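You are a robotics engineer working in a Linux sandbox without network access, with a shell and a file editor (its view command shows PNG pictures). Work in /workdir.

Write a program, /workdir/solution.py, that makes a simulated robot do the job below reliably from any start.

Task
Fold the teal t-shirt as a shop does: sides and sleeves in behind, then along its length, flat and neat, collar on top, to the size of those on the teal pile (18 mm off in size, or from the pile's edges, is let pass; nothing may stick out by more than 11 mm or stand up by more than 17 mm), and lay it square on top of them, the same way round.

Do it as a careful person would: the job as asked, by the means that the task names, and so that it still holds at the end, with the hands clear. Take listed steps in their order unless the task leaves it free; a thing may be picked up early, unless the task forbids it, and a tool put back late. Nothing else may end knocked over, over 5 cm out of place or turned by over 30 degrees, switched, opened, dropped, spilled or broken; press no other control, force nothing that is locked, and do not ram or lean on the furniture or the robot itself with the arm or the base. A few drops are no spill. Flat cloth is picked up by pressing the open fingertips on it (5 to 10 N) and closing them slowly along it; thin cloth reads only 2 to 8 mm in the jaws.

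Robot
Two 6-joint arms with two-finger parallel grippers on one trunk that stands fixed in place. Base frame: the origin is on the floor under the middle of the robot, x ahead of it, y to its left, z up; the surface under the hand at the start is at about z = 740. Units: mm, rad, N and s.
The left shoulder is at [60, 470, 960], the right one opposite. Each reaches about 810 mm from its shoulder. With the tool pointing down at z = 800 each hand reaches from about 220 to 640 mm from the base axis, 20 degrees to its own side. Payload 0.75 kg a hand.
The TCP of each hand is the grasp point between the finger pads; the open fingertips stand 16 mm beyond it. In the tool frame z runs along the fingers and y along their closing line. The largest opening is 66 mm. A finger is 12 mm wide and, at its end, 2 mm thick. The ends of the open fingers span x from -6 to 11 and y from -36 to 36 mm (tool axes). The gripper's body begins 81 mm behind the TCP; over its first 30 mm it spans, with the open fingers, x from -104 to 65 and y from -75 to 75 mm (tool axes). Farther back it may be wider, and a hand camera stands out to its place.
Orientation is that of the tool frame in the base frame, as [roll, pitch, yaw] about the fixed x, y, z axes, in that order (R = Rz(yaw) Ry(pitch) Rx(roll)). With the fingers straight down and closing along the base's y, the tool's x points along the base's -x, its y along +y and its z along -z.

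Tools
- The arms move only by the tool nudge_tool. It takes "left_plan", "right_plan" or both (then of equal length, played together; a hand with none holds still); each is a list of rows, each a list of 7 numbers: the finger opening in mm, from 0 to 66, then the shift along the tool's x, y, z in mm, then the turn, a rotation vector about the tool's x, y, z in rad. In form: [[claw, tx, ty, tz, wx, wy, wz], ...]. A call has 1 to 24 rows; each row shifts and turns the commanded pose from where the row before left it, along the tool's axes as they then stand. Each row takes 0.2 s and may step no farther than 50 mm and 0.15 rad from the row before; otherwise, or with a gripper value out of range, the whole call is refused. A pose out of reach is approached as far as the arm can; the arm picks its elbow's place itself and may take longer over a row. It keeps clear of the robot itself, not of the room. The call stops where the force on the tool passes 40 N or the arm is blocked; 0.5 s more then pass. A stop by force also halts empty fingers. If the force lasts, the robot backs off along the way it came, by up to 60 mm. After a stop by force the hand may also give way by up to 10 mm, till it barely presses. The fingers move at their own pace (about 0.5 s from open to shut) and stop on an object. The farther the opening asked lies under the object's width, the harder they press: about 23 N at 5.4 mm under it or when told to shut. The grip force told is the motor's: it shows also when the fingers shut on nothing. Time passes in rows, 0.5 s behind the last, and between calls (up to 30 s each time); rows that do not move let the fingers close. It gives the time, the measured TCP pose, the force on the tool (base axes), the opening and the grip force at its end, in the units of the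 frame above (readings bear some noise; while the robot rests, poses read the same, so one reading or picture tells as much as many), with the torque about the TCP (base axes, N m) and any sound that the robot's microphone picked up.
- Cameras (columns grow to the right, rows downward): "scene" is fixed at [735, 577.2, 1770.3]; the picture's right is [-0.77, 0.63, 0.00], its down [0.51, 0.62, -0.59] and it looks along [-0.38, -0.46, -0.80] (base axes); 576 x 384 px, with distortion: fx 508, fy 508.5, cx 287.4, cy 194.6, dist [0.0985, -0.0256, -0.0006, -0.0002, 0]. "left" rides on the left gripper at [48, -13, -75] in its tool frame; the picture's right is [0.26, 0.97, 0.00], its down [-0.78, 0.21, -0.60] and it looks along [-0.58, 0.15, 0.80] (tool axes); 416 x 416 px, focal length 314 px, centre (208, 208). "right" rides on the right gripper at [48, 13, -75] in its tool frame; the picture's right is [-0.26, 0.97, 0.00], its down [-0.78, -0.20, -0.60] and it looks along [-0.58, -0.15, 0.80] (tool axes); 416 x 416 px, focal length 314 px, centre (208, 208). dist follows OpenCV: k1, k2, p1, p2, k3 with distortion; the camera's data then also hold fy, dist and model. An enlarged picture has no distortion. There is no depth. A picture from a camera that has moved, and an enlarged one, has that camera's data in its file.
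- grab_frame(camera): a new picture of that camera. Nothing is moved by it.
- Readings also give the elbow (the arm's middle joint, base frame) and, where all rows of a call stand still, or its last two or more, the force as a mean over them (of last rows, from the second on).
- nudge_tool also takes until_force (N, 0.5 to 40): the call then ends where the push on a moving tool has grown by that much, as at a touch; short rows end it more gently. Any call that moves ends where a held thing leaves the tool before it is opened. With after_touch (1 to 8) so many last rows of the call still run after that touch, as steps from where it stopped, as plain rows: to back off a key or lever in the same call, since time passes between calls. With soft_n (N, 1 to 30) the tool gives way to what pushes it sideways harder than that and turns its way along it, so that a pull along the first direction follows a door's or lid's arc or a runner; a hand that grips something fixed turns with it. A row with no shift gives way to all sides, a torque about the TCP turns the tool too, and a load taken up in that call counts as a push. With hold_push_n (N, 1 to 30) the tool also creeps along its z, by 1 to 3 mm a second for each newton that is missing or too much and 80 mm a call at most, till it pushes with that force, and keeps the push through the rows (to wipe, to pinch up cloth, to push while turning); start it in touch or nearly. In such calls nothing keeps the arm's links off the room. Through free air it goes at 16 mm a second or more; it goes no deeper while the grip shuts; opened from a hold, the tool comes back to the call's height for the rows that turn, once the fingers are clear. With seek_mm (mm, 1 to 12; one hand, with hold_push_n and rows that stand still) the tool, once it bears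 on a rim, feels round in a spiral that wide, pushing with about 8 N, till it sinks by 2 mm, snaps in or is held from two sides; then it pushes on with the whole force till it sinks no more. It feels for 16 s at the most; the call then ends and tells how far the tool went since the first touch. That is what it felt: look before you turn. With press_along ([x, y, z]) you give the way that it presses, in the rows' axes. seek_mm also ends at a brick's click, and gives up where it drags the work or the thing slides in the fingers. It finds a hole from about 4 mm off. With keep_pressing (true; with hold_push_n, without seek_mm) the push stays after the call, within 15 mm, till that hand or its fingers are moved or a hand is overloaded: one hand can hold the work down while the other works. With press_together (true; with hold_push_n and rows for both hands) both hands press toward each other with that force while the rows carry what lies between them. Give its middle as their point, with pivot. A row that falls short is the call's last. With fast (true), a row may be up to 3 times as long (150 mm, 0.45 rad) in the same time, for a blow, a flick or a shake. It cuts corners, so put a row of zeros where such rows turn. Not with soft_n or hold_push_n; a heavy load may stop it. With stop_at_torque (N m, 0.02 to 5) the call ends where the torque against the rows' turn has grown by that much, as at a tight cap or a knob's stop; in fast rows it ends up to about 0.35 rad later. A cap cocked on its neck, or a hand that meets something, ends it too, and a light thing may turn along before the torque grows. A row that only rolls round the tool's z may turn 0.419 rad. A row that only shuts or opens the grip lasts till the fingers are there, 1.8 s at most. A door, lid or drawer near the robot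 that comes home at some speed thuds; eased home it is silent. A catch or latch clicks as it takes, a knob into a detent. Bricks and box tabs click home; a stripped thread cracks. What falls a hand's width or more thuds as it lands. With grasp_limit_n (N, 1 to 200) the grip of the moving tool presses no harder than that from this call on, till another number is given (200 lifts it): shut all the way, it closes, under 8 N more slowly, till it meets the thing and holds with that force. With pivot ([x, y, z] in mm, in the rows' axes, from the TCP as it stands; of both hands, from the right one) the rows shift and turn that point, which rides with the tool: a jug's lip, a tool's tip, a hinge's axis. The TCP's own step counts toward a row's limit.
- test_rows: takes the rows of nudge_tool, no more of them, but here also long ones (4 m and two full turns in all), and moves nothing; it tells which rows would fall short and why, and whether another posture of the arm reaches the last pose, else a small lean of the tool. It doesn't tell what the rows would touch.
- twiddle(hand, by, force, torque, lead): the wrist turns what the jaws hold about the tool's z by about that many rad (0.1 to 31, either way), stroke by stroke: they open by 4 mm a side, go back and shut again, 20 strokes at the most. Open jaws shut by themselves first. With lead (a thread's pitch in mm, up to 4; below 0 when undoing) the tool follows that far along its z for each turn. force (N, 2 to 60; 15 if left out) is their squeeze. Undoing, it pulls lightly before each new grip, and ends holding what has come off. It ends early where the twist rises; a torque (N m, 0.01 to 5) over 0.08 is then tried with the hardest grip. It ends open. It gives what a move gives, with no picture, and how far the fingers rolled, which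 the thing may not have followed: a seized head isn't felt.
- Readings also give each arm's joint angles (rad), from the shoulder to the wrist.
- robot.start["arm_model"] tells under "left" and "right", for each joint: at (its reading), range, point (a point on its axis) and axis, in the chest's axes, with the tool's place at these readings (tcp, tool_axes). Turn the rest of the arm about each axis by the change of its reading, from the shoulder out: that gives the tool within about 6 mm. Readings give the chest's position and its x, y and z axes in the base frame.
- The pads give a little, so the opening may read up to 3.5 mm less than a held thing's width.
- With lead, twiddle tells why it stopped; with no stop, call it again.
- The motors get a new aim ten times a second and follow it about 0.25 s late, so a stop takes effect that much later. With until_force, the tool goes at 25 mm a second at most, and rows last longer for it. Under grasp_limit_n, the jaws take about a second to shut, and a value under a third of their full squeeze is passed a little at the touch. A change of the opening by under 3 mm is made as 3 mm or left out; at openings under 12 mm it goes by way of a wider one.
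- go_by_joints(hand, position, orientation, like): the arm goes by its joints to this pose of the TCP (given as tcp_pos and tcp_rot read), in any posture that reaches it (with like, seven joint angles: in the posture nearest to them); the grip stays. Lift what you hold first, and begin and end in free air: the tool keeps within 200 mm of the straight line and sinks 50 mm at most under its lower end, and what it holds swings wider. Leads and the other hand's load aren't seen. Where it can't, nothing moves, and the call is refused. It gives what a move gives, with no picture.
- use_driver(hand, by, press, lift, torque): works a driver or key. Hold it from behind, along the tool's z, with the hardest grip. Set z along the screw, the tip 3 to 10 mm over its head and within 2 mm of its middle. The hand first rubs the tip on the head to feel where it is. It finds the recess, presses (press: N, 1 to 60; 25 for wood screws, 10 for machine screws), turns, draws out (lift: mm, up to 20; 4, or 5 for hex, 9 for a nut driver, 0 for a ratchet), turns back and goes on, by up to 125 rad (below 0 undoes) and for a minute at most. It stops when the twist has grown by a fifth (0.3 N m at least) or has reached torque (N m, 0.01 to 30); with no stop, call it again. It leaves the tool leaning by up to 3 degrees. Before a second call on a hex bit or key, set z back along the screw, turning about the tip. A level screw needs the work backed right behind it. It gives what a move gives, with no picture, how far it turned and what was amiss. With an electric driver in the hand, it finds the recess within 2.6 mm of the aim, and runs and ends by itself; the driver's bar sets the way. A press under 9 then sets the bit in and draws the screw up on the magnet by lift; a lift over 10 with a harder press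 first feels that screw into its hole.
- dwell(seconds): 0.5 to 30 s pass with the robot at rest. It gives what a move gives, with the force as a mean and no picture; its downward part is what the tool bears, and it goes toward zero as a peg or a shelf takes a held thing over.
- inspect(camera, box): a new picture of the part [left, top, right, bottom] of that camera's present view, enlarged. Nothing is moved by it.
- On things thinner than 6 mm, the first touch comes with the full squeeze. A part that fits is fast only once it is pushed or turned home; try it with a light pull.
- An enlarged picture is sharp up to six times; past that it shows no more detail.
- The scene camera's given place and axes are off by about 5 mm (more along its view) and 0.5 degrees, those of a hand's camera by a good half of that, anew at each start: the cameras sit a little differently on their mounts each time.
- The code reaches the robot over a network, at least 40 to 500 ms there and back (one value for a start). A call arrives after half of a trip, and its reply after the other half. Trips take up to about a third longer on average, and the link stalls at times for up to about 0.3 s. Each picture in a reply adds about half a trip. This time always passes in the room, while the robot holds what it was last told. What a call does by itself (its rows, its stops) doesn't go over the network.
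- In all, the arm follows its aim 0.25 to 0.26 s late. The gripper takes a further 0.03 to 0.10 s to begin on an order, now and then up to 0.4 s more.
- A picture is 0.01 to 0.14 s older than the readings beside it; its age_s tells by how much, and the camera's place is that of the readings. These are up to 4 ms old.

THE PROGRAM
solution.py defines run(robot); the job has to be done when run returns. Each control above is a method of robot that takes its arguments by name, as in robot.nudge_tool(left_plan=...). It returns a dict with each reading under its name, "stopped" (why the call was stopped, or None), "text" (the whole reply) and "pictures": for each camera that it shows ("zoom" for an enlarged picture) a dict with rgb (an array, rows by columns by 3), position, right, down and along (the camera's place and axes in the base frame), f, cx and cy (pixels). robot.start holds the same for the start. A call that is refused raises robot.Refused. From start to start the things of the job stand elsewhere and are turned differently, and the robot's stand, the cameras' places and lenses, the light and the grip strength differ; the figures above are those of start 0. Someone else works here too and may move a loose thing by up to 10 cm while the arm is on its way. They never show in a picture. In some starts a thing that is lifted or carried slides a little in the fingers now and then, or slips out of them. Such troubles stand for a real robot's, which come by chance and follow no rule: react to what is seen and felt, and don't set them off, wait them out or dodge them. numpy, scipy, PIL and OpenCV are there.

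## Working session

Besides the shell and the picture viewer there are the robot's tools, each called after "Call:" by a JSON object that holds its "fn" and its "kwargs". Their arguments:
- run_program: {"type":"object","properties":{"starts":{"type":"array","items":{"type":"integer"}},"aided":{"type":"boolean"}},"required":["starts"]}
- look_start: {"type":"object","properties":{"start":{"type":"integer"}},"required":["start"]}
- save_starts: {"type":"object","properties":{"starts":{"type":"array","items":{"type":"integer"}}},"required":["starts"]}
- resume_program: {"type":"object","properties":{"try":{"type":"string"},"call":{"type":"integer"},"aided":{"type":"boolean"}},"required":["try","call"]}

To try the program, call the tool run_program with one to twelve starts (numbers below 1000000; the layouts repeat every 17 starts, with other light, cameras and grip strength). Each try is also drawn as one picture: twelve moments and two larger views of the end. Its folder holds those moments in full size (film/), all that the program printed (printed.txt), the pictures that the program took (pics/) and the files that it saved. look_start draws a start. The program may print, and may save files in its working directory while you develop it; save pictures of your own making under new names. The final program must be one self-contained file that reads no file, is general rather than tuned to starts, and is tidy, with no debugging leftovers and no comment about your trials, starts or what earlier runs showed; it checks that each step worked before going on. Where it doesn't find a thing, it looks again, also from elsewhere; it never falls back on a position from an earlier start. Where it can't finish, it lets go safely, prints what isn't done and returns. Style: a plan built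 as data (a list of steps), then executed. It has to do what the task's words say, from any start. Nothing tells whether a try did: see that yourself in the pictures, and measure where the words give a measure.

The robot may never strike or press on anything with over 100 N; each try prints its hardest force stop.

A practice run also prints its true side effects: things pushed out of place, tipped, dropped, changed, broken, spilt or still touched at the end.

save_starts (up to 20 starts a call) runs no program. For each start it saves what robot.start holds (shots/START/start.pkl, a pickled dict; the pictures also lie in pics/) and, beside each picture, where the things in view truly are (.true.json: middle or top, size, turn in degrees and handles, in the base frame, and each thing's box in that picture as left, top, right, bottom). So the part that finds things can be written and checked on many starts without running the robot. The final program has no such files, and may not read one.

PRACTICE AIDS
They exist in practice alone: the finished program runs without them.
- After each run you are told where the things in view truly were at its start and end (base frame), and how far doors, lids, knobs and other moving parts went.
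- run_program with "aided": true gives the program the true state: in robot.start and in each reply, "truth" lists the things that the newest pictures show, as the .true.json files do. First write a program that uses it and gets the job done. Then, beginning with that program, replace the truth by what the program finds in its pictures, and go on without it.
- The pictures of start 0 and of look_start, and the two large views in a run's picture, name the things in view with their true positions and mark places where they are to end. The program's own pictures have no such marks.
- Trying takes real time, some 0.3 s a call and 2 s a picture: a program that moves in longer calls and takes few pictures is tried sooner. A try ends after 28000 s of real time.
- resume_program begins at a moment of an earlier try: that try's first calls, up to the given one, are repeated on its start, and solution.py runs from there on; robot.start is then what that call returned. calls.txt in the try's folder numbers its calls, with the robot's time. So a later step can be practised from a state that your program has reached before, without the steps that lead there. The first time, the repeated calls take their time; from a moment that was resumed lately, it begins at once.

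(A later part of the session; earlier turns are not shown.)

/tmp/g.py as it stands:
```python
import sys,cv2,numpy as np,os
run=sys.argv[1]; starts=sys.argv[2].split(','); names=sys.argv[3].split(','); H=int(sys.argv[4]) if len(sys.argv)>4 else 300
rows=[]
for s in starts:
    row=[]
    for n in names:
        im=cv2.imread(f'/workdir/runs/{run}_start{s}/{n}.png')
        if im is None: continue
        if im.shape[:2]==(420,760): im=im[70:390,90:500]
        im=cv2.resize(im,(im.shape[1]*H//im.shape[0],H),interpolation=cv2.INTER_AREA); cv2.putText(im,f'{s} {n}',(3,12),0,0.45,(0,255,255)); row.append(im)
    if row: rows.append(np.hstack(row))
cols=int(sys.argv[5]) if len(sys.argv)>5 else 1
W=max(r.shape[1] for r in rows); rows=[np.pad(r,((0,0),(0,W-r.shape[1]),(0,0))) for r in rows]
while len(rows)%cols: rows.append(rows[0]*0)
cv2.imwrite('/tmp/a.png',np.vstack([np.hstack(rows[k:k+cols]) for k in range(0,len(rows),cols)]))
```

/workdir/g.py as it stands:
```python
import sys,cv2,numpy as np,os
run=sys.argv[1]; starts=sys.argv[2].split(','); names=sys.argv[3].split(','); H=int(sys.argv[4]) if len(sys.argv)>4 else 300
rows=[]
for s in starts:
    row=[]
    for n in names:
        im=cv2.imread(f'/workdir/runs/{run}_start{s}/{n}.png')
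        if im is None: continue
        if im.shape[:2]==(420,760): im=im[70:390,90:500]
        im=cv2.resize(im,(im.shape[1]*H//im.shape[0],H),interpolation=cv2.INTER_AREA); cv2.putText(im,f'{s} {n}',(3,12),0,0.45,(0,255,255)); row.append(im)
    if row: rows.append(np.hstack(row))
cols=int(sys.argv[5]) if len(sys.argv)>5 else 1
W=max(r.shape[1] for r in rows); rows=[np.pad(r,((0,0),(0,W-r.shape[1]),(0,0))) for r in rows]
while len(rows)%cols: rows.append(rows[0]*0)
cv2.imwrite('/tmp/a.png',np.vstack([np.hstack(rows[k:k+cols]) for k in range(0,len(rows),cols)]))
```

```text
truly, at the start (base frame, mm): teal t-shirt middle [352.0, -45.0, 766.0], its own corners (two of the hem, then the upper outer ends) [[296.0, -65.0, 746.0], [325.0, -20.0, 742.0], [360.0, -79.0, 741.0], [358.0, 101.0, 747.0]], the middle of its top edge [394.0, -9.0, 742.0], 21% lying open; blue card box right side middle [333.0, 261.0, 741.0], turned to 0.0 degrees (shut 90.0, open 0.0); blue card box right back ear middle [432.0, 261.0, 741.0], turned to 0.0 degrees (shut 90.0, open 0.0); blue card box right front ear middle [231.0, 261.0, 741.0], turned to -0.0 degrees (shut 90.0, open 0.0); blue card box right lid wing middle [529.0, 271.0, 741.0], turned to 0.0 degrees (shut 90.0, open 0.0); blue card box middle [333.0, 380.0, 741.0], turned -90.0 degrees; blue card box back wall middle [432.0, 380.0, 741.0], turned to -0.0 degrees (shut 90.0, open 0.0); blue card box lid middle [526.0, 380.0, 741.0], turned to 0.0 degrees (shut 90.0, open 0.0); blue card box front wall middle [234.0, 380.0, 741.0], turned to -0.0 degrees (shut 90.0, open 0.0); blue card box wall top middle [208.0, 380.0, 741.0], turned to -0.0 degrees (shut 90.0, open 0.0); blue card box inner wall middle [183.0, 380.0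, 741.0], turned to 0.0 degrees (shut 90.0, open 0.0); blue card box lid flap middle [616.0, 380.0, 741.0], turned to 0.0 degrees (shut 90.0, open 0.0); blue card box left side middle [333.0, 499.0, 741.0], turned to 0.0 degrees (shut 90.0, open 0.0); blue card box left back ear middle [432.0, 499.0, 741.0], turned to 0.0 degrees (shut 90.0, open 0.0); blue card box left lid wing middle [529.0, 489.0, 741.0], turned to 0.0 degrees (shut 90.0, open 0.0); blue card box left front ear middle [231.0, 499.0, 741.0], turned to -0.0 degrees (shut 90.0, open 0.0)
truly, at the end (base frame, mm): teal t-shirt middle [386.0, -235.0, 794.0], its own corners (two of the hem, then the upper outer ends) [[468.0, -152.0, 786.0], [515.0, -258.0, 789.0], [434.0, -220.0, 792.0], [437.0, -206.0, 790.0]], the middle of its top edge [503.0, -219.0, 782.0], 28% lying open; blue card box middle [333.0, 380.0, 741.0], turned -90.0 degrees; blue card box right side middle [333.0, 261.0, 742.0], turned to 0.1 degrees (shut 90.0, open 0.0); blue card box back wall middle [432.0, 380.0, 741.0], turned to 0.0 degrees (shut 90.0, open 0.0); blue card box right back ear middle [432.0, 261.0, 742.0], turned to 0.1 degrees (shut 90.0, open 0.0); blue card box front wall middle [234.0, 380.0, 741.0], turned to 0.0 degrees (shut 90.0, open 0.0); blue card box right front ear middle [231.0, 261.0, 742.0], turned to 0.0 degrees (shut 90.0, open 0.0); blue card box wall top middle [208.0, 380.0, 742.0], turned to -0.0 degrees (shut 90.0, open 0.0); blue card box left side middle [333.0, 499.0, 742.0], turned to 0.0 degrees (shut 90.0, open 0.0); blue card box lid middle [526.0, 380.0, 741.0], turned to -0.0 degrees (shut 90.0, open 0.0); blue card box right lid wing middle [529.0, 271.0, 742.0], turned to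 0.1 degrees (shut 90.0, open 0.0); blue card box inner wall middle [183.0, 380.0, 741.0], turned to -0.0 degrees (shut 90.0, open 0.0); blue card box left back ear middle [432.0, 499.0, 742.0], turned to 0.1 degrees (shut 90.0, open 0.0); blue card box left front ear middle [231.0, 499.0, 742.0], turned to -0.0 degrees (shut 90.0, open 0.0); cased cassette middle [450.0, 572.0, 775.0], turned 0.0 degrees; blue card box left lid wing middle [529.0, 489.0, 742.0], turned to 0.0 degrees (shut 90.0, open 0.0)
truly, parts that move: blue card box right side turns from 90 (shut) to 0 (open) degrees: 0 at the start, 0 to 0.1 on the way, 0.1 at the end; blue card box right back ear turns from 90 (shut) to 0 (open) degrees: 0 at the start, 0 to 0.1 on the way, 0.1 at the end; blue card box right front ear turns from 90 (shut) to 0 (open) degrees: -0 at the start, -0 to -0 on the way, 0 at the end; blue card box right lid wing turns from 90 (shut) to 0 (open) degrees: 0 at the start, 0 to 0.1 on the way, 0.1 at the end; blue card box back wall turns from 90 (shut) to 0 (open) degrees: -0 at the start, -0 to -0 on the way, 0 at the end; blue card box lid turns from 90 (shut) to 0 (open) degrees: 0 at the start, 0 to 0 on the way, -0 at the end; blue card box front wall turns from 90 (shut) to 0 (open) degrees: -0 at the start, -0 to -0 on the way, 0 at the end; blue card box wall top turns from 90 (shut) to 0 (open) degrees: -0 at the start, -0 to -0 on the way, -0 at the end

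start 74: the program ran to its end; ended at 315 s after 145 calls; force stops 0; side effects: merch pile was pushed out of place; picture: runs/025_start74/film.png
truly, at the start (base frame, mm): teal t-shirt middle [393.0, -25.0, 766.0], its own corners (two of the hem, then the upper outer ends) [[346.0, -60.0, 746.0], [360.0, -8.0, 742.0], [411.0, -55.0, 741.0], [357.0, 117.0, 747.0]], the middle of its top edge [423.0, 22.0, 742.0], 20% lying open; blue card box right side middle [383.0, 211.0, 741.0], turned to 0.0 degrees (shut 90.0, open 0.0); blue card box right front ear middle [282.0, 211.0, 741.0], turned to -0.0 degrees (shut 90.0, open 0.0); blue card box right back ear middle [482.0, 211.0, 741.0], turned to 0.0 degrees (shut 90.0, open 0.0); blue card box middle [383.0, 330.0, 741.0], turned -90.0 degrees; blue card box front wall middle [284.0, 330.0, 741.0], turned to -0.0 degrees (shut 90.0, open 0.0); blue card box wall top middle [258.0, 330.0, 741.0], turned to -0.0 degrees (shut 90.0, open 0.0); blue card box inner wall middle [233.0, 330.0, 741.0], turned to 0.0 degrees (shut 90.0, open 0.0); blue card box right lid wing middle [579.0, 221.0, 741.0], turned to 0.0 degrees (shut 90.0, open 0.0); blue card box back wall middle [483.0, 330.0, 741.0], turned to -0.0 degrees (shut 90.0, open 0.0); blue card box lid middle [577.0, 330.0, 741.0], turned to 0.0 degrees (shut 90.0, open 0.0)
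truly, at the end (base frame, mm): teal t-shirt middle [372.0, -266.0, 795.0], its own corners (two of the hem, then the upper outer ends) [[461.0, -229.0, 787.0], [503.0, -329.0, 791.0], [406.0, -278.0, 794.0], [423.0, -260.0, 788.0]], the middle of its top edge [484.0, -238.0, 783.0], 26% lying open; blue card box middle [383.0, 330.0, 741.0], turned -90.0 degrees; blue card box front wall middle [284.0, 330.0, 741.0], turned to -0.0 degrees (shut 90.0, open 0.0); blue card box wall top middle [258.0, 330.0, 742.0], turned to 0.0 degrees (shut 90.0, open 0.0); blue card box inner wall middle [233.0, 330.0, 742.0], turned to 0.0 degrees (shut 90.0, open 0.0); blue card box left side middle [383.0, 449.0, 742.0], turned to 0.1 degrees (shut 90.0, open 0.0); blue card box right side middle [383.0, 211.0, 742.0], turned to 0.0 degrees (shut 90.0, open 0.0); blue card box back wall middle [483.0, 330.0, 742.0], turned to 0.0 degrees (shut 90.0, open 0.0); blue card box left front ear middle [282.0, 449.0, 742.0], turned to -0.0 degrees (shut 90.0, open 0.0); blue card box right front ear middle [282.0, 211.0, 742.0], turned to -0.0 degrees (shut 90.0, open 0.0); blue card box left back ear middle [482.0, 449.0, 742.0], turned to 0.1 degrees (shut 90.0, open 0.0); blue card box right back ear middle [482.0, 211.0, 742.0], turned to 0.1 degrees (shut 90.0, open 0.0); memory stick pack middle [370.0, 535.0, 748.0], turned -6.0 degrees; cased cassette middle [500.0, 521.0, 775.0], turned 0.0 degrees; badge tin middle [270.0, 535.0, 749.0], turned -78.0 degrees; blue card box lid middle [577.0, 330.0, 742.0], turned to -0.0 degrees (shut 90.0, open 0.0)
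truly, parts that move: blue card box right side turns from 90 (shut) to 0 (open) degrees: 0 at the start, 0 to 0 on the way, 0 at the end; blue card box right front ear turns from 90 (shut) to 0 (open) degrees: -0 at the start, -0 to -0 on the way, -0 at the end; blue card box right back ear turns from 90 (shut) to 0 (open) degrees: 0 at the start, 0 to 0.1 on the way, 0.1 at the end; blue card box front wall turns from 90 (shut) to 0 (open) degrees: -0 at the start, -0 to -0 on the way, -0 at the end; blue card box wall top turns from 90 (shut) to 0 (open) degrees: -0 at the start, -0 to -0 on the way, 0 at the end; blue card box inner wall turns from 90 (shut) to 0 (open) degrees: 0 at the start, 0 to 0 on the way, 0 at the end; blue card box right lid wing turns from 90 (shut) to 0 (open) degrees: 0 at the start, 0 to 0 on the way, 0 at the end; blue card box back wall turns from 90 (shut) to 0 (open) degrees: -0 at the start, -0 to -0 on the way, 0 at the end

start 77: the program ran to its end; ended at 335 s after 153 calls; force stops 0; side effects: merch pile was pushed out of place; picture: runs/025_start77/film.png
truly, at the start (base frame, mm): teal t-shirt middle [423.0, 118.0, 766.0], its own corners (two of the hem, then the upper outer ends) [[365.0, 104.0, 746.0], [399.0, 146.0, 742.0], [428.0, 83.0, 741.0], [446.0, 262.0, 747.0]], the middle of its top edge [469.0, 149.0, 742.0], 20% lying open; blue card box right front ear middle [331.0, 361.0, 741.0], turned to -0.0 degrees (shut 90.0, open 0.0); blue card box right side middle [433.0, 361.0, 741.0], turned to 0.0 degrees (shut 90.0, open 0.0); blue card box right back ear middle [532.0, 361.0, 741.0], turned to 0.0 degrees (shut 90.0, open 0.0); blue card box front wall middle [334.0, 480.0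, 741.0], turned to -0.0 degrees (shut 90.0, open 0.0); blue card box middle [433.0, 480.0, 741.0], turned -90.0 degrees; blue card box wall top middle [308.0, 480.0, 741.0], turned to -0.0 degrees (shut 90.0, open 0.0); blue card box inner wall middle [283.0, 480.0, 741.0], turned to 0.0 degrees (shut 90.0, open 0.0); blue card box back wall middle [532.0, 480.0, 741.0], turned to -0.0 degrees (shut 90.0, open 0.0); blue card box right lid wing middle [629.0, 371.0, 741.0], turned to 0.0 degrees (shut 90.0, open 0.0); blue card box left side middle [433.0, 599.0, 741.0], turned to 0.0 degrees (shut 90.0, open 0.0); blue card box lid middle [626.0, 480.0, 741.0], turned to 0.0 degrees (shut 90.0, open 0.0)
truly, at the end (base frame, mm): teal t-shirt middle [363.0, -246.0, 794.0], its own corners (two of the hem, then the upper outer ends) [[420.0, -194.0, 795.0], [463.0, -248.0, 795.0], [391.0, -211.0, 794.0], [410.0, -241.0, 797.0]], the middle of its top edge [488.0, -214.0, 782.0], 28% lying open; blue card box right front ear middle [331.0, 361.0, 742.0], turned to 0.0 degrees (shut 90.0, open 0.0); blue card box right side middle [433.0, 361.0, 741.0], turned to -0.0 degrees (shut 90.0, open 0.0); blue card box front wall middle [334.0, 480.0, 741.0], turned to -0.0 degrees (shut 90.0, open 0.0); blue card box wall top middle [308.0, 480.0, 741.0], turned to 0.0 degrees (shut 90.0, open 0.0); blue card box inner wall middle [283.0, 480.0, 741.0], turned to 0.0 degrees (shut 90.0, open 0.0); blue card box middle [433.0, 480.0, 741.0], turned -90.0 degrees; blue card box right back ear middle [532.0, 361.0, 742.0], turned to 0.0 degrees (shut 90.0, open 0.0); blue card box back wall middle [532.0, 480.0, 741.0], turned to -0.0 degrees (shut 90.0, open 0.0); folded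 teal t-shirt middle [375.0, -251.0, 771.0], turned -70.0 degrees; blue card box right lid wing middle [629.0, 371.0, 741.0], turned to 0.0 degrees (shut 90.0, open 0.0); folded teal t-shirt middle [387.0, -250.0, 750.0], turned -72.0 degrees; blue card box lid middle [626.0, 480.0, 741.0], turned to 0.0 degrees (shut 90.0, open 0.0)
truly, parts that move: blue card box right front ear turns from 90 (shut) to 0 (open) degrees: -0 at the start, -0 to -0 on the way, 0 at the end; blue card box right side turns from 90 (shut) to 0 (open) degrees: 0 at the start, 0 to 0 on the way, -0 at the end; blue card box right back ear turns from 90 (shut) to 0 (open) degrees: 0 at the start, 0 to 0 on the way, 0 at the end; blue card box front wall turns from 90 (shut) to 0 (open) degrees: -0 at the start, -0 to -0 on the way, -0 at the end; blue card box wall top turns from 90 (shut) to 0 (open) degrees: -0 at the start, -0 to -0 on the way, 0 at the end; blue card box inner wall turns from 90 (shut) to 0 (open) degrees: 0 at the start, 0 to 0 on the way, 0 at the end; blue card box back wall turns from 90 (shut) to 0 (open) degrees: -0 at the start, -0 to -0 on the way, -0 at the end; blue card box right lid wing turns from 90 (shut) to 0 (open) degrees: 0 at the start, 0 to 0 on the way, 0 at the end

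start 78: the program ran to its end; ended at 338 s after 160 calls; force stops 0; side effects: merch pile was pushed out of place; merch tee is still touched; picture: runs/025_start78/film.png
truly, at the start (base frame, mm): teal t-shirt middle [534.0, 77.0, 766.0], its own corners (two of the hem, then the upper outer ends) [[475.0, 72.0, 746.0], [514.0, 108.0, 742.0], [533.0, 42.0, 741.0], [577.0, 216.0, 747.0]], the middle of its top edge [584.0, 101.0, 742.0], 20% lying open; blue card box right front ear middle [382.0, 411.0, 741.0], turned to -0.0 degrees (shut 90.0, open 0.0); blue card box right side middle [483.0, 411.0, 741.0], turned to 0.0 degrees (shut 90.0, open 0.0); blue card box inner wall middle [333.0, 530.0, 741.0], turned to 0.0 degrees (shut 90.0, open 0.0)
truly, at the end (base frame, mm): teal t-shirt middle [337.0, 134.0, 1138.0], its own corners (two of the hem, then the upper outer ends) [[293.0, 126.0, 865.0], [329.0, 152.0, 925.0], [310.0, 173.0, 1288.0], [290.0, 173.0, 1061.0]], the middle of its top edge [303.0, 132.0, 1341.0], 8% lying open; blue card box right front ear middle [382.0, 411.0, 741.0], turned to -0.0 degrees (shut 90.0, open 0.0); blue card box right side middle [483.0, 411.0, 741.0], turned to -0.0 degrees (shut 90.0, open 0.0); blue card box wall top middle [358.0, 530.0, 741.0], turned to 0.0 degrees (shut 90.0, open 0.0); blue card box inner wall middle [333.0, 530.0, 741.0], turned to 0.0 degrees (shut 90.0, open 0.0); blue card box front wall middle [384.0, 530.0, 741.0], turned to -0.0 degrees (shut 90.0, open 0.0); blue card box right back ear middle [582.0, 411.0, 741.0], turned to 0.0 degrees (shut 90.0, open 0.0); blue card box middle [483.0, 530.0, 741.0], turned -90.0 degrees; blue card box back wall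 middle [583.0, 530.0, 741.0], turned to -0.0 degrees (shut 90.0, open 0.0); blue card box left front ear middle [382.0, 649.0, 741.0], turned to -0.0 degrees (shut 90.0, open 0.0)
truly, parts that move: blue card box right front ear turns from 90 (shut) to 0 (open) degrees: -0 at the start, -0 to -0 on the way, -0 at the end; blue card box right side turns from 90 (shut) to 0 (open) degrees: 0 at the start, 0 to 0 on the way, -0 at the end; blue card box inner wall turns from 90 (shut) to 0 (open) degrees: 0 at the start, 0 to 0 on the way, 0 at the end; blue card box wall top turns from 90 (shut) to 0 (open) degrees: -0 at the start, -0 to -0 on the way, 0 at the end; blue card box front wall turns from 90 (shut) to 0 (open) degrees: -0 at the start, -0 to -0 on the way, -0 at the end; blue card box right back ear turns from 90 (shut) to 0 (open) degrees: 0 at the start, 0 to 0 on the way, 0 at the end; blue card box right lid wing turns from 90 (shut) to 0 (open) degrees: 0 at the start, 0 to 0 on the way, 0 at the end; blue card box back wall turns from 90 (shut) to 0 (open) degrees: -0 at the start, -0 to -0 on the way, -0 at the end

start 79: the program ran to its end; ended at 388 s after 155 calls; force stops 1, the hardest at 40 N; side effects: merch pile was pushed out of place; picture: runs/025_start79/film.png
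truly, at the start (base frame, mm): teal t-shirt middle [432.0, 64.0, 766.0], its own corners (two of the hem, then the upper outer ends) [[372.0, 61.0, 746.0], [413.0, 96.0, 742.0], [429.0, 29.0, 741.0], [481.0, 202.0, 747.0]], the middle of its top edge [482.0, 86.0, 742.0], 20% lying open; blue card box right front ear middle [331.0, 361.0, 741.0], turned to -0.0 degrees (shut 90.0, open 0.0); blue card box right side middle [433.0, 361.0, 741.0], turned to 0.0 degrees (shut 90.0, open 0.0); blue card box right back ear middle [532.0, 361.0, 741.0], turned to 0.0 degrees (shut 90.0, open 0.0); blue card box front wall middle [334.0, 480.0, 741.0], turned to -0.0 degrees (shut 90.0, open 0.0); blue card box wall top middle [308.0, 480.0, 741.0], turned to -0.0 degrees (shut 90.0, open 0.0); blue card box middle [433.0, 480.0, 741.0], turned -90.0 degrees; blue card box inner wall middle [283.0, 480.0, 741.0], turned to 0.0 degrees (shut 90.0, open 0.0); blue card box back wall middle [532.0, 480.0, 741.0], turned to -0.0 degrees (shut 90.0, open 0.0); blue card box right lid wing middle [629.0, 371.0, 741.0], turned to 0.0 degrees (shut 90.0, open 0.0); blue card box left side middle [433.0, 599.0, 741.0], turned to 0.0 degrees (shut 90.0, open 0.0); blue card box lid middle [626.0, 480.0, 741.0], turned to 0.0 degrees (shut 90.0, open 0.0)
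truly, at the end (base frame, mm): teal t-shirt middle [372.0, -257.0, 793.0], its own corners (two of the hem, then the upper outer ends) [[463.0, -164.0, 792.0], [516.0, -286.0, 793.0], [413.0, -231.0, 786.0], [428.0, -259.0, 790.0]], the middle of its top edge [485.0, -246.0, 791.0], 28% lying open; blue card box right front ear middle [331.0, 361.0, 741.0], turned to -0.0 degrees (shut 90.0, open 0.0); blue card box right side middle [433.0, 361.0, 741.0], turned to -0.0 degrees (shut 90.0, open 0.0); blue card box front wall middle [334.0, 480.0, 741.0], turned to -0.0 degrees (shut 90.0, open 0.0); blue card box wall top middle [308.0, 480.0, 741.0], turned to 0.0 degrees (shut 90.0, open 0.0); blue card box middle [433.0, 480.0, 741.0], turned -90.0 degrees; blue card box inner wall middle [283.0, 480.0, 741.0], turned to 0.0 degrees (shut 90.0, open 0.0); blue card box right back ear middle [532.0, 361.0, 741.0], turned to 0.0 degrees (shut 90.0, open 0.0); blue card box back wall middle [532.0, 480.0, 741.0], turned to -0.0 degrees (shut 90.0, open 0.0); folded teal t-shirt middle [381.0, -262.0, 771.0], turned -77.0 degrees; blue card box right lid wing middle [629.0, 371.0, 741.0], turned to 0.0 degrees (shut 90.0, open 0.0); folded teal t-shirt middle [391.0, -257.0, 750.0], turned -80.0 degrees; blue card box lid middle [626.0, 480.0, 741.0], turned to 0.0 degrees (shut 90.0, open 0.0)
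truly, parts that move: blue card box right front ear turns from 90 (shut) to 0 (open) degrees: -0 at the start, -0 to -0 on the way, -0 at the end; blue card box right side turns from 90 (shut) to 0 (open) degrees: 0 at the start, 0 to 0 on the way, -0 at the end; blue card box right back ear turns from 90 (shut) to 0 (open) degrees: 0 at the start, 0 to 0 on the way, 0 at the end; blue card box front wall turns from 90 (shut) to 0 (open) degrees: -0 at the start, -0 to -0 on the way, -0 at the end; blue card box wall top turns from 90 (shut) to 0 (open) degrees: -0 at the start, -0 to -0 on the way, 0 at the end; blue card box inner wall turns from 90 (shut) to 0 (open) degrees: 0 at the start, 0 to 0 on the way, 0 at the end; blue card box back wall turns from 90 (shut) to 0 (open) degrees: -0 at the start, -0 to -0 on the way, -0 at the end; blue card box right lid wing turns from 90 (shut) to 0 (open) degrees: 0 at the start, 0 to 0 on the way, 0 at the end

start 80: the program ran to its end; ended at 329 s after 154 calls; force stops 0; side effects: merch pile was pushed out of place; picture: runs/025_start80/film.png
truly, at the start (base frame, mm): teal t-shirt middle [552.0, 118.0, 766.0], its own corners (two of the hem, then the upper outer ends) [[508.0, 78.0, 746.0], [517.0, 131.0, 742.0], [573.0, 90.0, 741.0], [502.0, 255.0, 747.0]], the middle of its top edge [577.0, 168.0, 742.0], 20% lying open; blue card box right front ear middle [331.0, 361.0, 741.0], turned to -0.0 degrees (shut 90.0, open 0.0); blue card box right side middle [433.0, 361.0, 741.0], turned to 0.0 degrees (shut 90.0, open 0.0); blue card box right back ear middle [532.0, 361.0, 741.0], turned to 0.0 degrees (shut 90.0, open 0.0); blue card box front wall middle [334.0, 480.0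, 741.0], turned to -0.0 degrees (shut 90.0, open 0.0); blue card box wall top middle [308.0, 480.0, 741.0], turned to -0.0 degrees (shut 90.0, open 0.0); blue card box middle [433.0, 480.0, 741.0], turned -90.0 degrees; blue card box inner wall middle [283.0, 480.0, 741.0], turned to 0.0 degrees (shut 90.0, open 0.0); blue card box right lid wing middle [629.0, 371.0, 741.0], turned to 0.0 degrees (shut 90.0, open 0.0); blue card box back wall middle [532.0, 480.0, 741.0], turned to -0.0 degrees (shut 90.0, open 0.0)
truly, at the end (base frame, mm): teal t-shirt middle [375.0, -245.0, 794.0], its own corners (two of the hem, then the upper outer ends) [[448.0, -183.0, 783.0], [497.0, -241.0, 791.0], [410.0, -210.0, 796.0], [432.0, -218.0, 792.0]], the middle of its top edge [495.0, -223.0, 788.0], 27% lying open; blue card box right front ear middle [331.0, 361.0, 741.0], turned to -0.0 degrees (shut 90.0, open 0.0); blue card box right side middle [433.0, 361.0, 741.0], turned to -0.0 degrees (shut 90.0, open 0.0); blue card box front wall middle [334.0, 480.0, 741.0], turned to -0.0 degrees (shut 90.0, open 0.0); blue card box wall top middle [308.0, 480.0, 741.0], turned to 0.0 degrees (shut 90.0, open 0.0); blue card box middle [433.0, 480.0, 741.0], turned -90.0 degrees; blue card box inner wall middle [283.0, 480.0, 741.0], turned to 0.0 degrees (shut 90.0, open 0.0); blue card box right back ear middle [532.0, 361.0, 741.0], turned to 0.0 degrees (shut 90.0, open 0.0); blue card box back wall middle [532.0, 480.0, 741.0], turned to -0.0 degrees (shut 90.0, open 0.0); folded teal t-shirt middle [385.0, -247.0, 771.0], turned -70.0 degrees; blue card box right lid wing middle [629.0, 371.0, 741.0], turned to 0.0 degrees (shut 90.0, open 0.0); folded teal t-shirt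 middle [399.0, -245.0, 750.0], turned -72.0 degrees; blue card box lid middle [626.0, 480.0, 741.0], turned to 0.0 degrees (shut 90.0, open 0.0)
truly, parts that move: blue card box right front ear turns from 90 (shut) to 0 (open) degrees: -0 at the start, -0 to -0 on the way, -0 at the end; blue card box right side turns from 90 (shut) to 0 (open) degrees: 0 at the start, 0 to 0 on the way, -0 at the end; blue card box right back ear turns from 90 (shut) to 0 (open) degrees: 0 at the start, 0 to 0 on the way, 0 at the end; blue card box front wall turns from 90 (shut) to 0 (open) degrees: -0 at the start, -0 to -0 on the way, -0 at the end; blue card box wall top turns from 90 (shut) to 0 (open) degrees: -0 at the start, -0 to -0 on the way, 0 at the end; blue card box inner wall turns from 90 (shut) to 0 (open) degrees: 0 at the start, 0 to 0 on the way, 0 at the end; blue card box right lid wing turns from 90 (shut) to 0 (open) degrees: 0 at the start, 0 to 0 on the way, 0 at the end; blue card box back wall turns from 90 (shut) to 0 (open) degrees: -0 at the start, -0 to -0 on the way, -0 at the end

start 81: the program ran to its end; ended at 362 s after 154 calls; force stops 0; side effects: merch pile was pushed out of place; picture: runs/025_start81/film.png
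truly, at the start (base frame, mm): teal t-shirt middle [475.0, 42.0, 766.0], its own corners (two of the hem, then the upper outer ends) [[434.0, -2.0, 746.0], [439.0, 52.0, 742.0], [497.0, 15.0, 741.0], [413.0, 174.0, 747.0]], the middle of its top edge [495.0, 93.0, 742.0], 20% lying open; blue card box right side middle [383.0, 311.0, 741.0], turned to 0.0 degrees (shut 90.0, open 0.0); blue card box right front ear middle [281.0, 311.0, 741.0], turned to -0.0 degrees (shut 90.0, open 0.0); blue card box right back ear middle [482.0, 311.0, 741.0], turned to 0.0 degrees (shut 90.0, open 0.0); blue card box middle [383.0, 430.0, 741.0], turned -90.0 degrees; blue card box right lid wing middle [579.0, 321.0, 741.0], turned to 0.0 degrees (shut 90.0, open 0.0); blue card box front wall middle [284.0, 430.0, 741.0], turned to -0.0 degrees (shut 90.0, open 0.0); blue card box back wall middle [482.0, 430.0, 741.0], turned to -0.0 degrees (shut 90.0, open 0.0); blue card box wall top middle [258.0, 430.0, 741.0], turned to -0.0 degrees (shut 90.0, open 0.0); blue card box inner wall middle [233.0, 430.0, 741.0], turned to 0.0 degrees (shut 90.0, open 0.0); blue card box lid middle [576.0, 430.0, 741.0], turned to 0.0 degrees (shut 90.0, open 0.0); blue card box left side middle [383.0, 549.0, 741.0], turned to 0.0 degrees (shut 90.0, open 0.0)
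truly, at the end (base frame, mm): teal t-shirt middle [363.0, -253.0, 794.0], its own corners (two of the hem, then the upper outer ends) [[432.0, -181.0, 785.0], [473.0, -286.0, 801.0], [429.0, -260.0, 789.0], [428.0, -219.0, 791.0]], the middle of its top edge [479.0, -222.0, 783.0], 28% lying open; blue card box right side middle [383.0, 311.0, 742.0], turned to 0.0 degrees (shut 90.0, open 0.0); blue card box right front ear middle [281.0, 311.0, 742.0], turned to -0.0 degrees (shut 90.0, open 0.0); blue card box middle [383.0, 430.0, 741.0], turned -90.0 degrees; blue card box front wall middle [284.0, 430.0, 741.0], turned to -0.0 degrees (shut 90.0, open 0.0); blue card box right back ear middle [482.0, 311.0, 742.0], turned to 0.1 degrees (shut 90.0, open 0.0); blue card box wall top middle [258.0, 430.0, 741.0], turned to 0.0 degrees (shut 90.0, open 0.0); blue card box inner wall middle [233.0, 430.0, 742.0], turned to -0.0 degrees (shut 90.0, open 0.0); blue card box back wall middle [482.0, 430.0, 742.0], turned to 0.0 degrees (shut 90.0, open 0.0); blue card box left side middle [383.0, 549.0, 741.0], turned to 0.0 degrees (shut 90.0, open 0.0); blue card box right lid wing middle [579.0, 321.0, 742.0], turned to 0.0 degrees (shut 90.0, open 0.0); blue card box left front ear middle [281.0, 549.0, 741.0], turned to -0.0 degrees (shut 90.0, open 0.0); blue card box lid middle [576.0, 430.0, 742.0], turned to -0.0 degrees (shut 90.0, open 0.0); folded teal t-shirt middle [376.0, -255.0, 771.0], turned -71.0 degrees; folded teal t-shirt middle [386.0, -252.0, 750.0], turned -72.0 degrees; blue card box left lid wing middle [579.0, 539.0, 742.0], turned to -0.0 degrees (shut 90.0, open 0.0)
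truly, parts that move: blue card box right side turns from 90 (shut) to 0 (open) degrees: 0 at the start, 0 to 0 on the way, 0 at the end; blue card box right front ear turns from 90 (shut) to 0 (open) degrees: -0 at the start, -0 to -0 on the way, -0 at the end; blue card box right back ear turns from 90 (shut) to 0 (open) degrees: 0 at the start, 0 to 0.1 on the way, 0.1 at the end; blue card box right lid wing turns from 90 (shut) to 0 (open) degrees: 0 at the start, 0 to 0 on the way, 0 at the end; blue card box front wall turns from 90 (shut) to 0 (open) degrees: -0 at the start, -0 to -0 on the way, -0 at the end; blue card box back wall turns from 90 (shut) to 0 (open) degrees: -0 at the start, -0 to 0.1 on the way, 0 at the end; blue card box wall top turns from 90 (shut) to 0 (open) degrees: -0 at the start, -0 to -0 on the way, 0 at the end; blue card box inner wall turns from 90 (shut) to 0 (open) degrees: 0 at the start, 0 to 0 on the way, -0 at the end

start 83: the program ran to its end; ended at 383 s after 154 calls; force stops 0; side effects: merch pile was pushed out of place; picture: runs/025_start83/film.png
truly, at the start (base frame, mm): teal t-shirt middle [490.0, -160.0, 766.0], its own corners (two of the hem, then the upper outer ends) [[438.0, -190.0, 746.0], [458.0, -140.0, 742.0], [504.0, -192.0, 741.0], [470.0, -16.0, 747.0]], the middle of its top edge [525.0, -117.0, 742.0], 21% lying open; blue card box right front ear middle [332.0, 161.0, 741.0], turned to -0.0 degrees (shut 90.0, open 0.0); blue card box right side middle [433.0, 161.0, 741.0], turned to 0.0 degrees (shut 90.0, open 0.0); blue card box inner wall middle [283.0, 280.0, 741.0], turned to 0.0 degrees (shut 90.0, open 0.0); blue card box wall top middle [308.0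, 280.0, 741.0], turned to -0.0 degrees (shut 90.0, open 0.0); blue card box front wall middle [334.0, 280.0, 741.0], turned to -0.0 degrees (shut 90.0, open 0.0); blue card box middle [433.0, 280.0, 741.0], turned -90.0 degrees; blue card box right back ear middle [532.0, 161.0, 741.0], turned to 0.0 degrees (shut 90.0, open 0.0)
truly, at the end (base frame, mm): teal t-shirt middle [373.0, -249.0, 794.0], its own corners (two of the hem, then the upper outer ends) [[446.0, -161.0, 783.0], [487.0, -240.0, 789.0], [412.0, -221.0, 794.0], [436.0, -245.0, 797.0]], the middle of its top edge [492.0, -227.0, 784.0], 28% lying open; blue card box front wall middle [350.0, 277.0, 742.0], turned to 0.3 degrees (shut 90.0, open 0.0); blue card box wall top middle [324.0, 276.0, 742.0], turned to -0.2 degrees (shut 90.0, open 0.0); blue card box left front ear middle [344.0, 395.0, 742.0], turned to 0.3 degrees (shut 90.0, open 0.0); blue card box inner wall middle [299.0, 275.0, 742.0], turned to -0.1 degrees (shut 90.0, open 0.0); blue card box middle [450.0, 280.0, 742.0], turned -88.0 degrees; blue card box left side middle [445.0, 399.0, 742.0], turned to 0.1 degrees (shut 90.0, open 0.0); badge tin middle [320.0, 485.0, 749.0], turned -78.0 degrees; memory stick pack middle [420.0, 485.0, 748.0], turned -6.0 degrees; blue card box right front ear middle [352.0, 158.0, 742.0], turned to 0.2 degrees (shut 90.0, open 0.0); cased cassette middle [550.0, 471.0, 775.0], turned 0.0 degrees; blue card box right side middle [454.0, 161.0, 742.0], turned to -0.0 degrees (shut 90.0, open 0.0); blue card box back wall middle [549.0, 283.0, 742.0], turned to 0.0 degrees (shut 90.0, open 0.0); blue card box left back ear middle [544.0, 402.0, 742.0], turned to 0.1 degrees (shut 90.0, open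 0.0); blue card box right back ear middle [552.0, 164.0, 742.0], turned to 0.6 degrees (shut 90.0, open 0.0); folded teal t-shirt middle [382.0, -248.0, 771.0], turned -71.0 degrees
truly, parts that move: blue card box right front ear turns from 90 (shut) to 0 (open) degrees: -0 at the start, -0 to 0.3 on the way, 0.2 at the end; blue card box right side turns from 90 (shut) to 0 (open) degrees: 0 at the start, -0.3 to 0 on the way, -0 at the end; blue card box inner wall turns from 90 (shut) to 0 (open) degrees: 0 at the start, -0.1 to 0 on the way, -0.1 at the end; blue card box wall top turns from 90 (shut) to 0 (open) degrees: -0 at the start, -0.2 to 0.1 on the way, -0.2 at the end; blue card box front wall turns from 90 (shut) to 0 (open) degrees: -0 at the start, -0 to 0.6 on the way, 0.3 at the end; blue card box right back ear turns from 90 (shut) to 0 (open) degrees: 0 at the start, 0 to 0.6 on the way, 0.6 at the end; blue card box left side turns from 90 (shut) to 0 (open) degrees: 0 at the start, 0 to 0.1 on the way, 0.1 at the end; blue card box back wall turns from 90 (shut) to 0 (open) degrees: -0 at the start, -0.1 to -0 on the way, 0 at the end

start 84: the program ran to its end; ended at 314 s after 145 calls; force stops 0; side effects: merch pile was pushed out of place; picture: runs/025_start84/film.png
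truly, at the start (base frame, mm): teal t-shirt middle [544.0, 92.0, 766.0], its own corners (two of the hem, then the upper outer ends) [[484.0, 89.0, 746.0], [525.0, 124.0, 742.0], [542.0, 57.0, 741.0], [592.0, 230.0, 747.0]], the middle of its top edge [594.0, 114.0, 742.0], 20% lying open; blue card box right side middle [433.0, 361.0, 741.0], turned to 0.0 degrees (shut 90.0, open 0.0); blue card box right front ear middle [332.0, 361.0, 741.0], turned to -0.0 degrees (shut 90.0, open 0.0); blue card box right back ear middle [532.0, 361.0, 741.0], turned to 0.0 degrees (shut 90.0, open 0.0); blue card box middle [433.0, 480.0, 741.0], turned -90.0 degrees; blue card box front wall middle [334.0, 480.0, 741.0], turned to -0.0 degrees (shut 90.0, open 0.0); blue card box wall top middle [308.0, 480.0, 741.0], turned to -0.0 degrees (shut 90.0, open 0.0); blue card box right lid wing middle [629.0, 371.0, 741.0], turned to 0.0 degrees (shut 90.0, open 0.0); blue card box inner wall middle [283.0, 480.0, 741.0], turned to 0.0 degrees (shut 90.0, open 0.0); blue card box back wall middle [533.0, 480.0, 741.0], turned to -0.0 degrees (shut 90.0, open 0.0); blue card box lid middle [627.0, 480.0, 741.0], turned to 0.0 degrees (shut 90.0, open 0.0)
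truly, at the end (base frame, mm): teal t-shirt middle [377.0, -244.0, 793.0], its own corners (two of the hem, then the upper outer ends) [[455.0, -145.0, 786.0], [496.0, -252.0, 788.0], [411.0, -213.0, 788.0], [415.0, -202.0, 789.0]], the middle of its top edge [498.0, -236.0, 785.0], 29% lying open; blue card box right front ear middle [332.0, 361.0, 741.0], turned to 0.0 degrees (shut 90.0, open 0.0); blue card box right side middle [433.0, 361.0, 741.0], turned to -0.0 degrees (shut 90.0, open 0.0); blue card box front wall middle [334.0, 480.0, 741.0], turned to -0.0 degrees (shut 90.0, open 0.0); blue card box wall top middle [308.0, 480.0, 741.0], turned to 0.0 degrees (shut 90.0, open 0.0); blue card box inner wall middle [283.0, 480.0, 741.0], turned to 0.0 degrees (shut 90.0, open 0.0); blue card box middle [433.0, 480.0, 741.0], turned -90.0 degrees; blue card box right back ear middle [532.0, 361.0, 741.0], turned to 0.0 degrees (shut 90.0, open 0.0); blue card box back wall middle [533.0, 480.0, 741.0], turned to -0.0 degrees (shut 90.0, open 0.0); folded teal t-shirt middle [381.0, -244.0, 771.0], turned -72.0 degrees; blue card box right lid wing middle [629.0, 371.0, 741.0], turned to 0.0 degrees (shut 90.0, open 0.0); folded teal t-shirt middle [392.0, -239.0, 750.0], turned -74.0 degrees; blue card box lid middle [627.0, 480.0, 741.0], turned to 0.0 degrees (shut 90.0, open 0.0)
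truly, parts that move: blue card box right side turns from 90 (shut) to 0 (open) degrees: 0 at the start, 0 to 0 on the way, -0 at the end; blue card box right front ear turns from 90 (shut) to 0 (open) degrees: -0 at the start, -0 to -0 on the way, 0 at the end; blue card box right back ear turns from 90 (shut) to 0 (open) degrees: 0 at the start, 0 to 0 on the way, 0 at the end; blue card box front wall turns from 90 (shut) to 0 (open) degrees: -0 at the start, -0 to -0 on the way, -0 at the end; blue card box wall top turns from 90 (shut) to 0 (open) degrees: -0 at the start, -0 to -0 on the way, 0 at the end; blue card box right lid wing turns from 90 (shut) to 0 (open) degrees: 0 at the start, 0 to 0 on the way, 0 at the end; blue card box inner wall turns from 90 (shut) to 0 (open) degrees: 0 at the start, 0 to 0 on the way, 0 at the end; blue card box back wall turns from 90 (shut) to 0 (open) degrees: -0 at the start, -0 to -0 on the way, -0 at the end
```

```bash
cd /workdir; for s in 68 69 70 72 74 77 78 79 80 81 83 84; do echo "== $s $(grep -h '^layout' runs/025_start$s/log.txt | cut -c1-90)"; grep -hE "^(TROUBLE|END|EXTRA|CHECK|TRAIL)" runs/025_start$s/log.txt | cut -c1-200; grep -h "TRUTH g[12]z" runs/025_start$s/log.txt | sed -E "s/.*TRUTH (g.z).*'top_z': ([0-9.]+).*/\1 top \2/" | tr '\n' ' '; echo; done; cat fl.py; cat fg.py
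```

```text
== 68 layout 0 {'faults': [], 'half': 47, 'widths': 0, 'width': 56, 'extra': True}
TRAIL right [314. -38. 743.] True True
CHECK [103. 121.] 224.0 [123. 116.] [-41.   7.]
END None
EXTRA None
g1z top 825.0 g2z top 817.0 
== 69 layout 1 {'faults': [], 'half': 52, 'widths': 1, 'width': 62, 'extra': False}
TRAIL right [306. -56. 741.] True True
CHECK [116. 106.] 221.0 [126. 120.] [-42.   2.]
END None
g1z top 824.0 g2z top 815.0 
== 70 layout 2 {'faults': [], 'half': 47, 'widths': 1, 'width': 56, 'extra': False}
TRAIL right [305. -25. 741.] True True
CHECK [107. 112.] 218.0 [122. 125.] [-32.   4.]
END None
g1z top 822.0 g2z top 815.0 
== 72 layout 4 {'faults': [], 'half': 52, 'widths': 0, 'width': 62, 'extra': True}
TRAIL right [305. -43. 744.] True True
CHECK [109. 127.] 234.0 [117. 127.] [-33.   6.]
END None
g1z top 824.0 g2z top 820.0 
== 74 layout 6 {'faults': [], 'half': 47, 'widths': 0, 'width': 62, 'extra': False}
TRAIL right [302. -52. 741.] True True
CHECK [117. 104.] 221.0 [124. 118.] [-40.  12.]
END None
g1z top 826.0 g2z top 817.0 
== 77 layout 9 {'faults': [], 'half': 52, 'widths': 1, 'width': 56, 'extra': False}
TRAIL right [293. -33. 739.] True True
CHECK [105. 116.] 216.0 [126. 123.] [-34.  11.]
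END None
g1z top 824.0 g2z top 815.0 
== 78 layout 10 {'faults': [], 'half': 47, 'widths': 1, 'width': 62, 'extra': True}
TRAIL right [324. -51. 744.] True True
CHECK [107. 108.] 215.0 [124. 118.] [-42.   1.]
END None
EXTRA None
g1z top 824.0 g2z top 815.0 
== 79 layout 11 {'faults': [], 'half': 52, 'widths': 0, 'width': 56, 'extra': False}
TRAIL right [303. -46. 741.] True True
CHECK [113. 125.] 238.0 [125. 121.] [-52.   8.]
END None
g1z top 815.0 g2z top 813.0 
== 80 layout 12 {'faults': [], 'half': 47, 'widths': 0, 'width': 56, 'extra': False}
TRAIL right [347. -49. 742.] True True
CHECK [108. 116.] 224.0 [126. 118.] [-42.   4.]
END None
g1z top 824.0 g2z top 815.0 
== 81 layout 13 {'faults': [], 'half': 52, 'widths': 1, 'width': 62, 'extra': True}
TRAIL right [316. -47. 743.] True True
CHECK [103. 123.] 226.0 [129. 116.] [-41.   7.]
END None
g1z top 825.0 g2z top 816.0 
== 83 layout 15 {'faults': [], 'half': 47, 'widths': 1, 'width': 62, 'extra': False}
TRAIL right [312. -69. 741.] True True
CHECK [115. 121.] 232.0 [128. 118.] [-40.   1.]
END None
g1z top 823.0 g2z top 818.0 
== 84 layout 16 {'faults': [], 'half': 52, 'widths': 0, 'width': 56, 'extra': False}
TRAIL right [313. -46. 741.] True True
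CHECK [117. 125.] 239.0 [121. 123.] [-38.   0.]
END None
g1z top 819.0 g2z top 817.0 
import sys,re,numpy as np,glob
for d in sorted(glob.glob('runs/02[0-9]_start*'))+sorted(glob.glob('runs/019_start*')):
    try: L=open(d+'/log.txt').read().split('\n')
    except: continue
    i=next((k for k,l in enumerate(L) if l.startswith('STEP fold the shirt')),None)
    if i is None: continue
    j=next((k for k,l in enumerate(L) if l.startswith('PACKET g1')),None)
    if j is None: continue
    pm=[re.sub(r'\s+',' ',l[14:]) for l in L[i:j] if 'pinch miss' in l]
    gaps=[re.findall(r'gap ([\d.]+)',l) for l in L[i:j] if l.startswith(' t ')]
    f1=[l for l in L if l.startswith('F1')][0]; w=[float(x) for x in re.findall(r'\[([^\]]*)\]',f1)[2].split()]
    P=re.findall(r'\[([^\]]*)\]',L[j]); r=[float(x) for x in P[2].split()]; l=[float(x) for x in P[3].split()]
    keep=re.search(r"'keep': (\d)",L[0]); 
    print(d[5:],'k',keep and keep[1],'strip',int(w[0]),int(w[2]),int(w[8]),int(w[-1]),'R',int(min(r)),'L',int(max(l)),'W',int(max(np.array(l)-r)),'fold',int(l[0]-r[0]),'|',*pm,'|',gaps[-6] if len(gaps)>6 else '', re.search(r'emblem.*',L[j])[0])
import sys,re,numpy as np,glob
for d in sorted(glob.glob('runs/02[3-9]_start*')):
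    L=open(d+'/log.txt').read().split('\n')
    i=next((k for k,l in enumerate(L) if l.startswith('STEP fold the shirt')),None)
    j=next((k for k,l in enumerate(L) if l.startswith('PACKET g1')),None)
    if i is None or j is None: continue
    g=[re.findall(r'gap ([\d.]+)',l) for l in L[i:j] if l.startswith(' t ')]
    g=[x for x in g if all(float(v)<20 for v in x)]
    P=re.findall(r'\[([^\]]*)\]',L[j]); r=[float(x) for x in P[2].split()]; l=[float(x) for x in P[3].split()]
    print(d[5:],re.findall(r"'(?:lw|lpush|keep|half)': ([\d.]+)",L[0]),' '.join('/'.join(x) for x in g),'| flare L',max(l)-l[0],'R',r[0]-min(r))
```

```bash
cd /workdir; python3 g.py 025 68,69,70,72,74,77,78,79,80,81,83,84 g2 400 4
```

```text
(no output)
```

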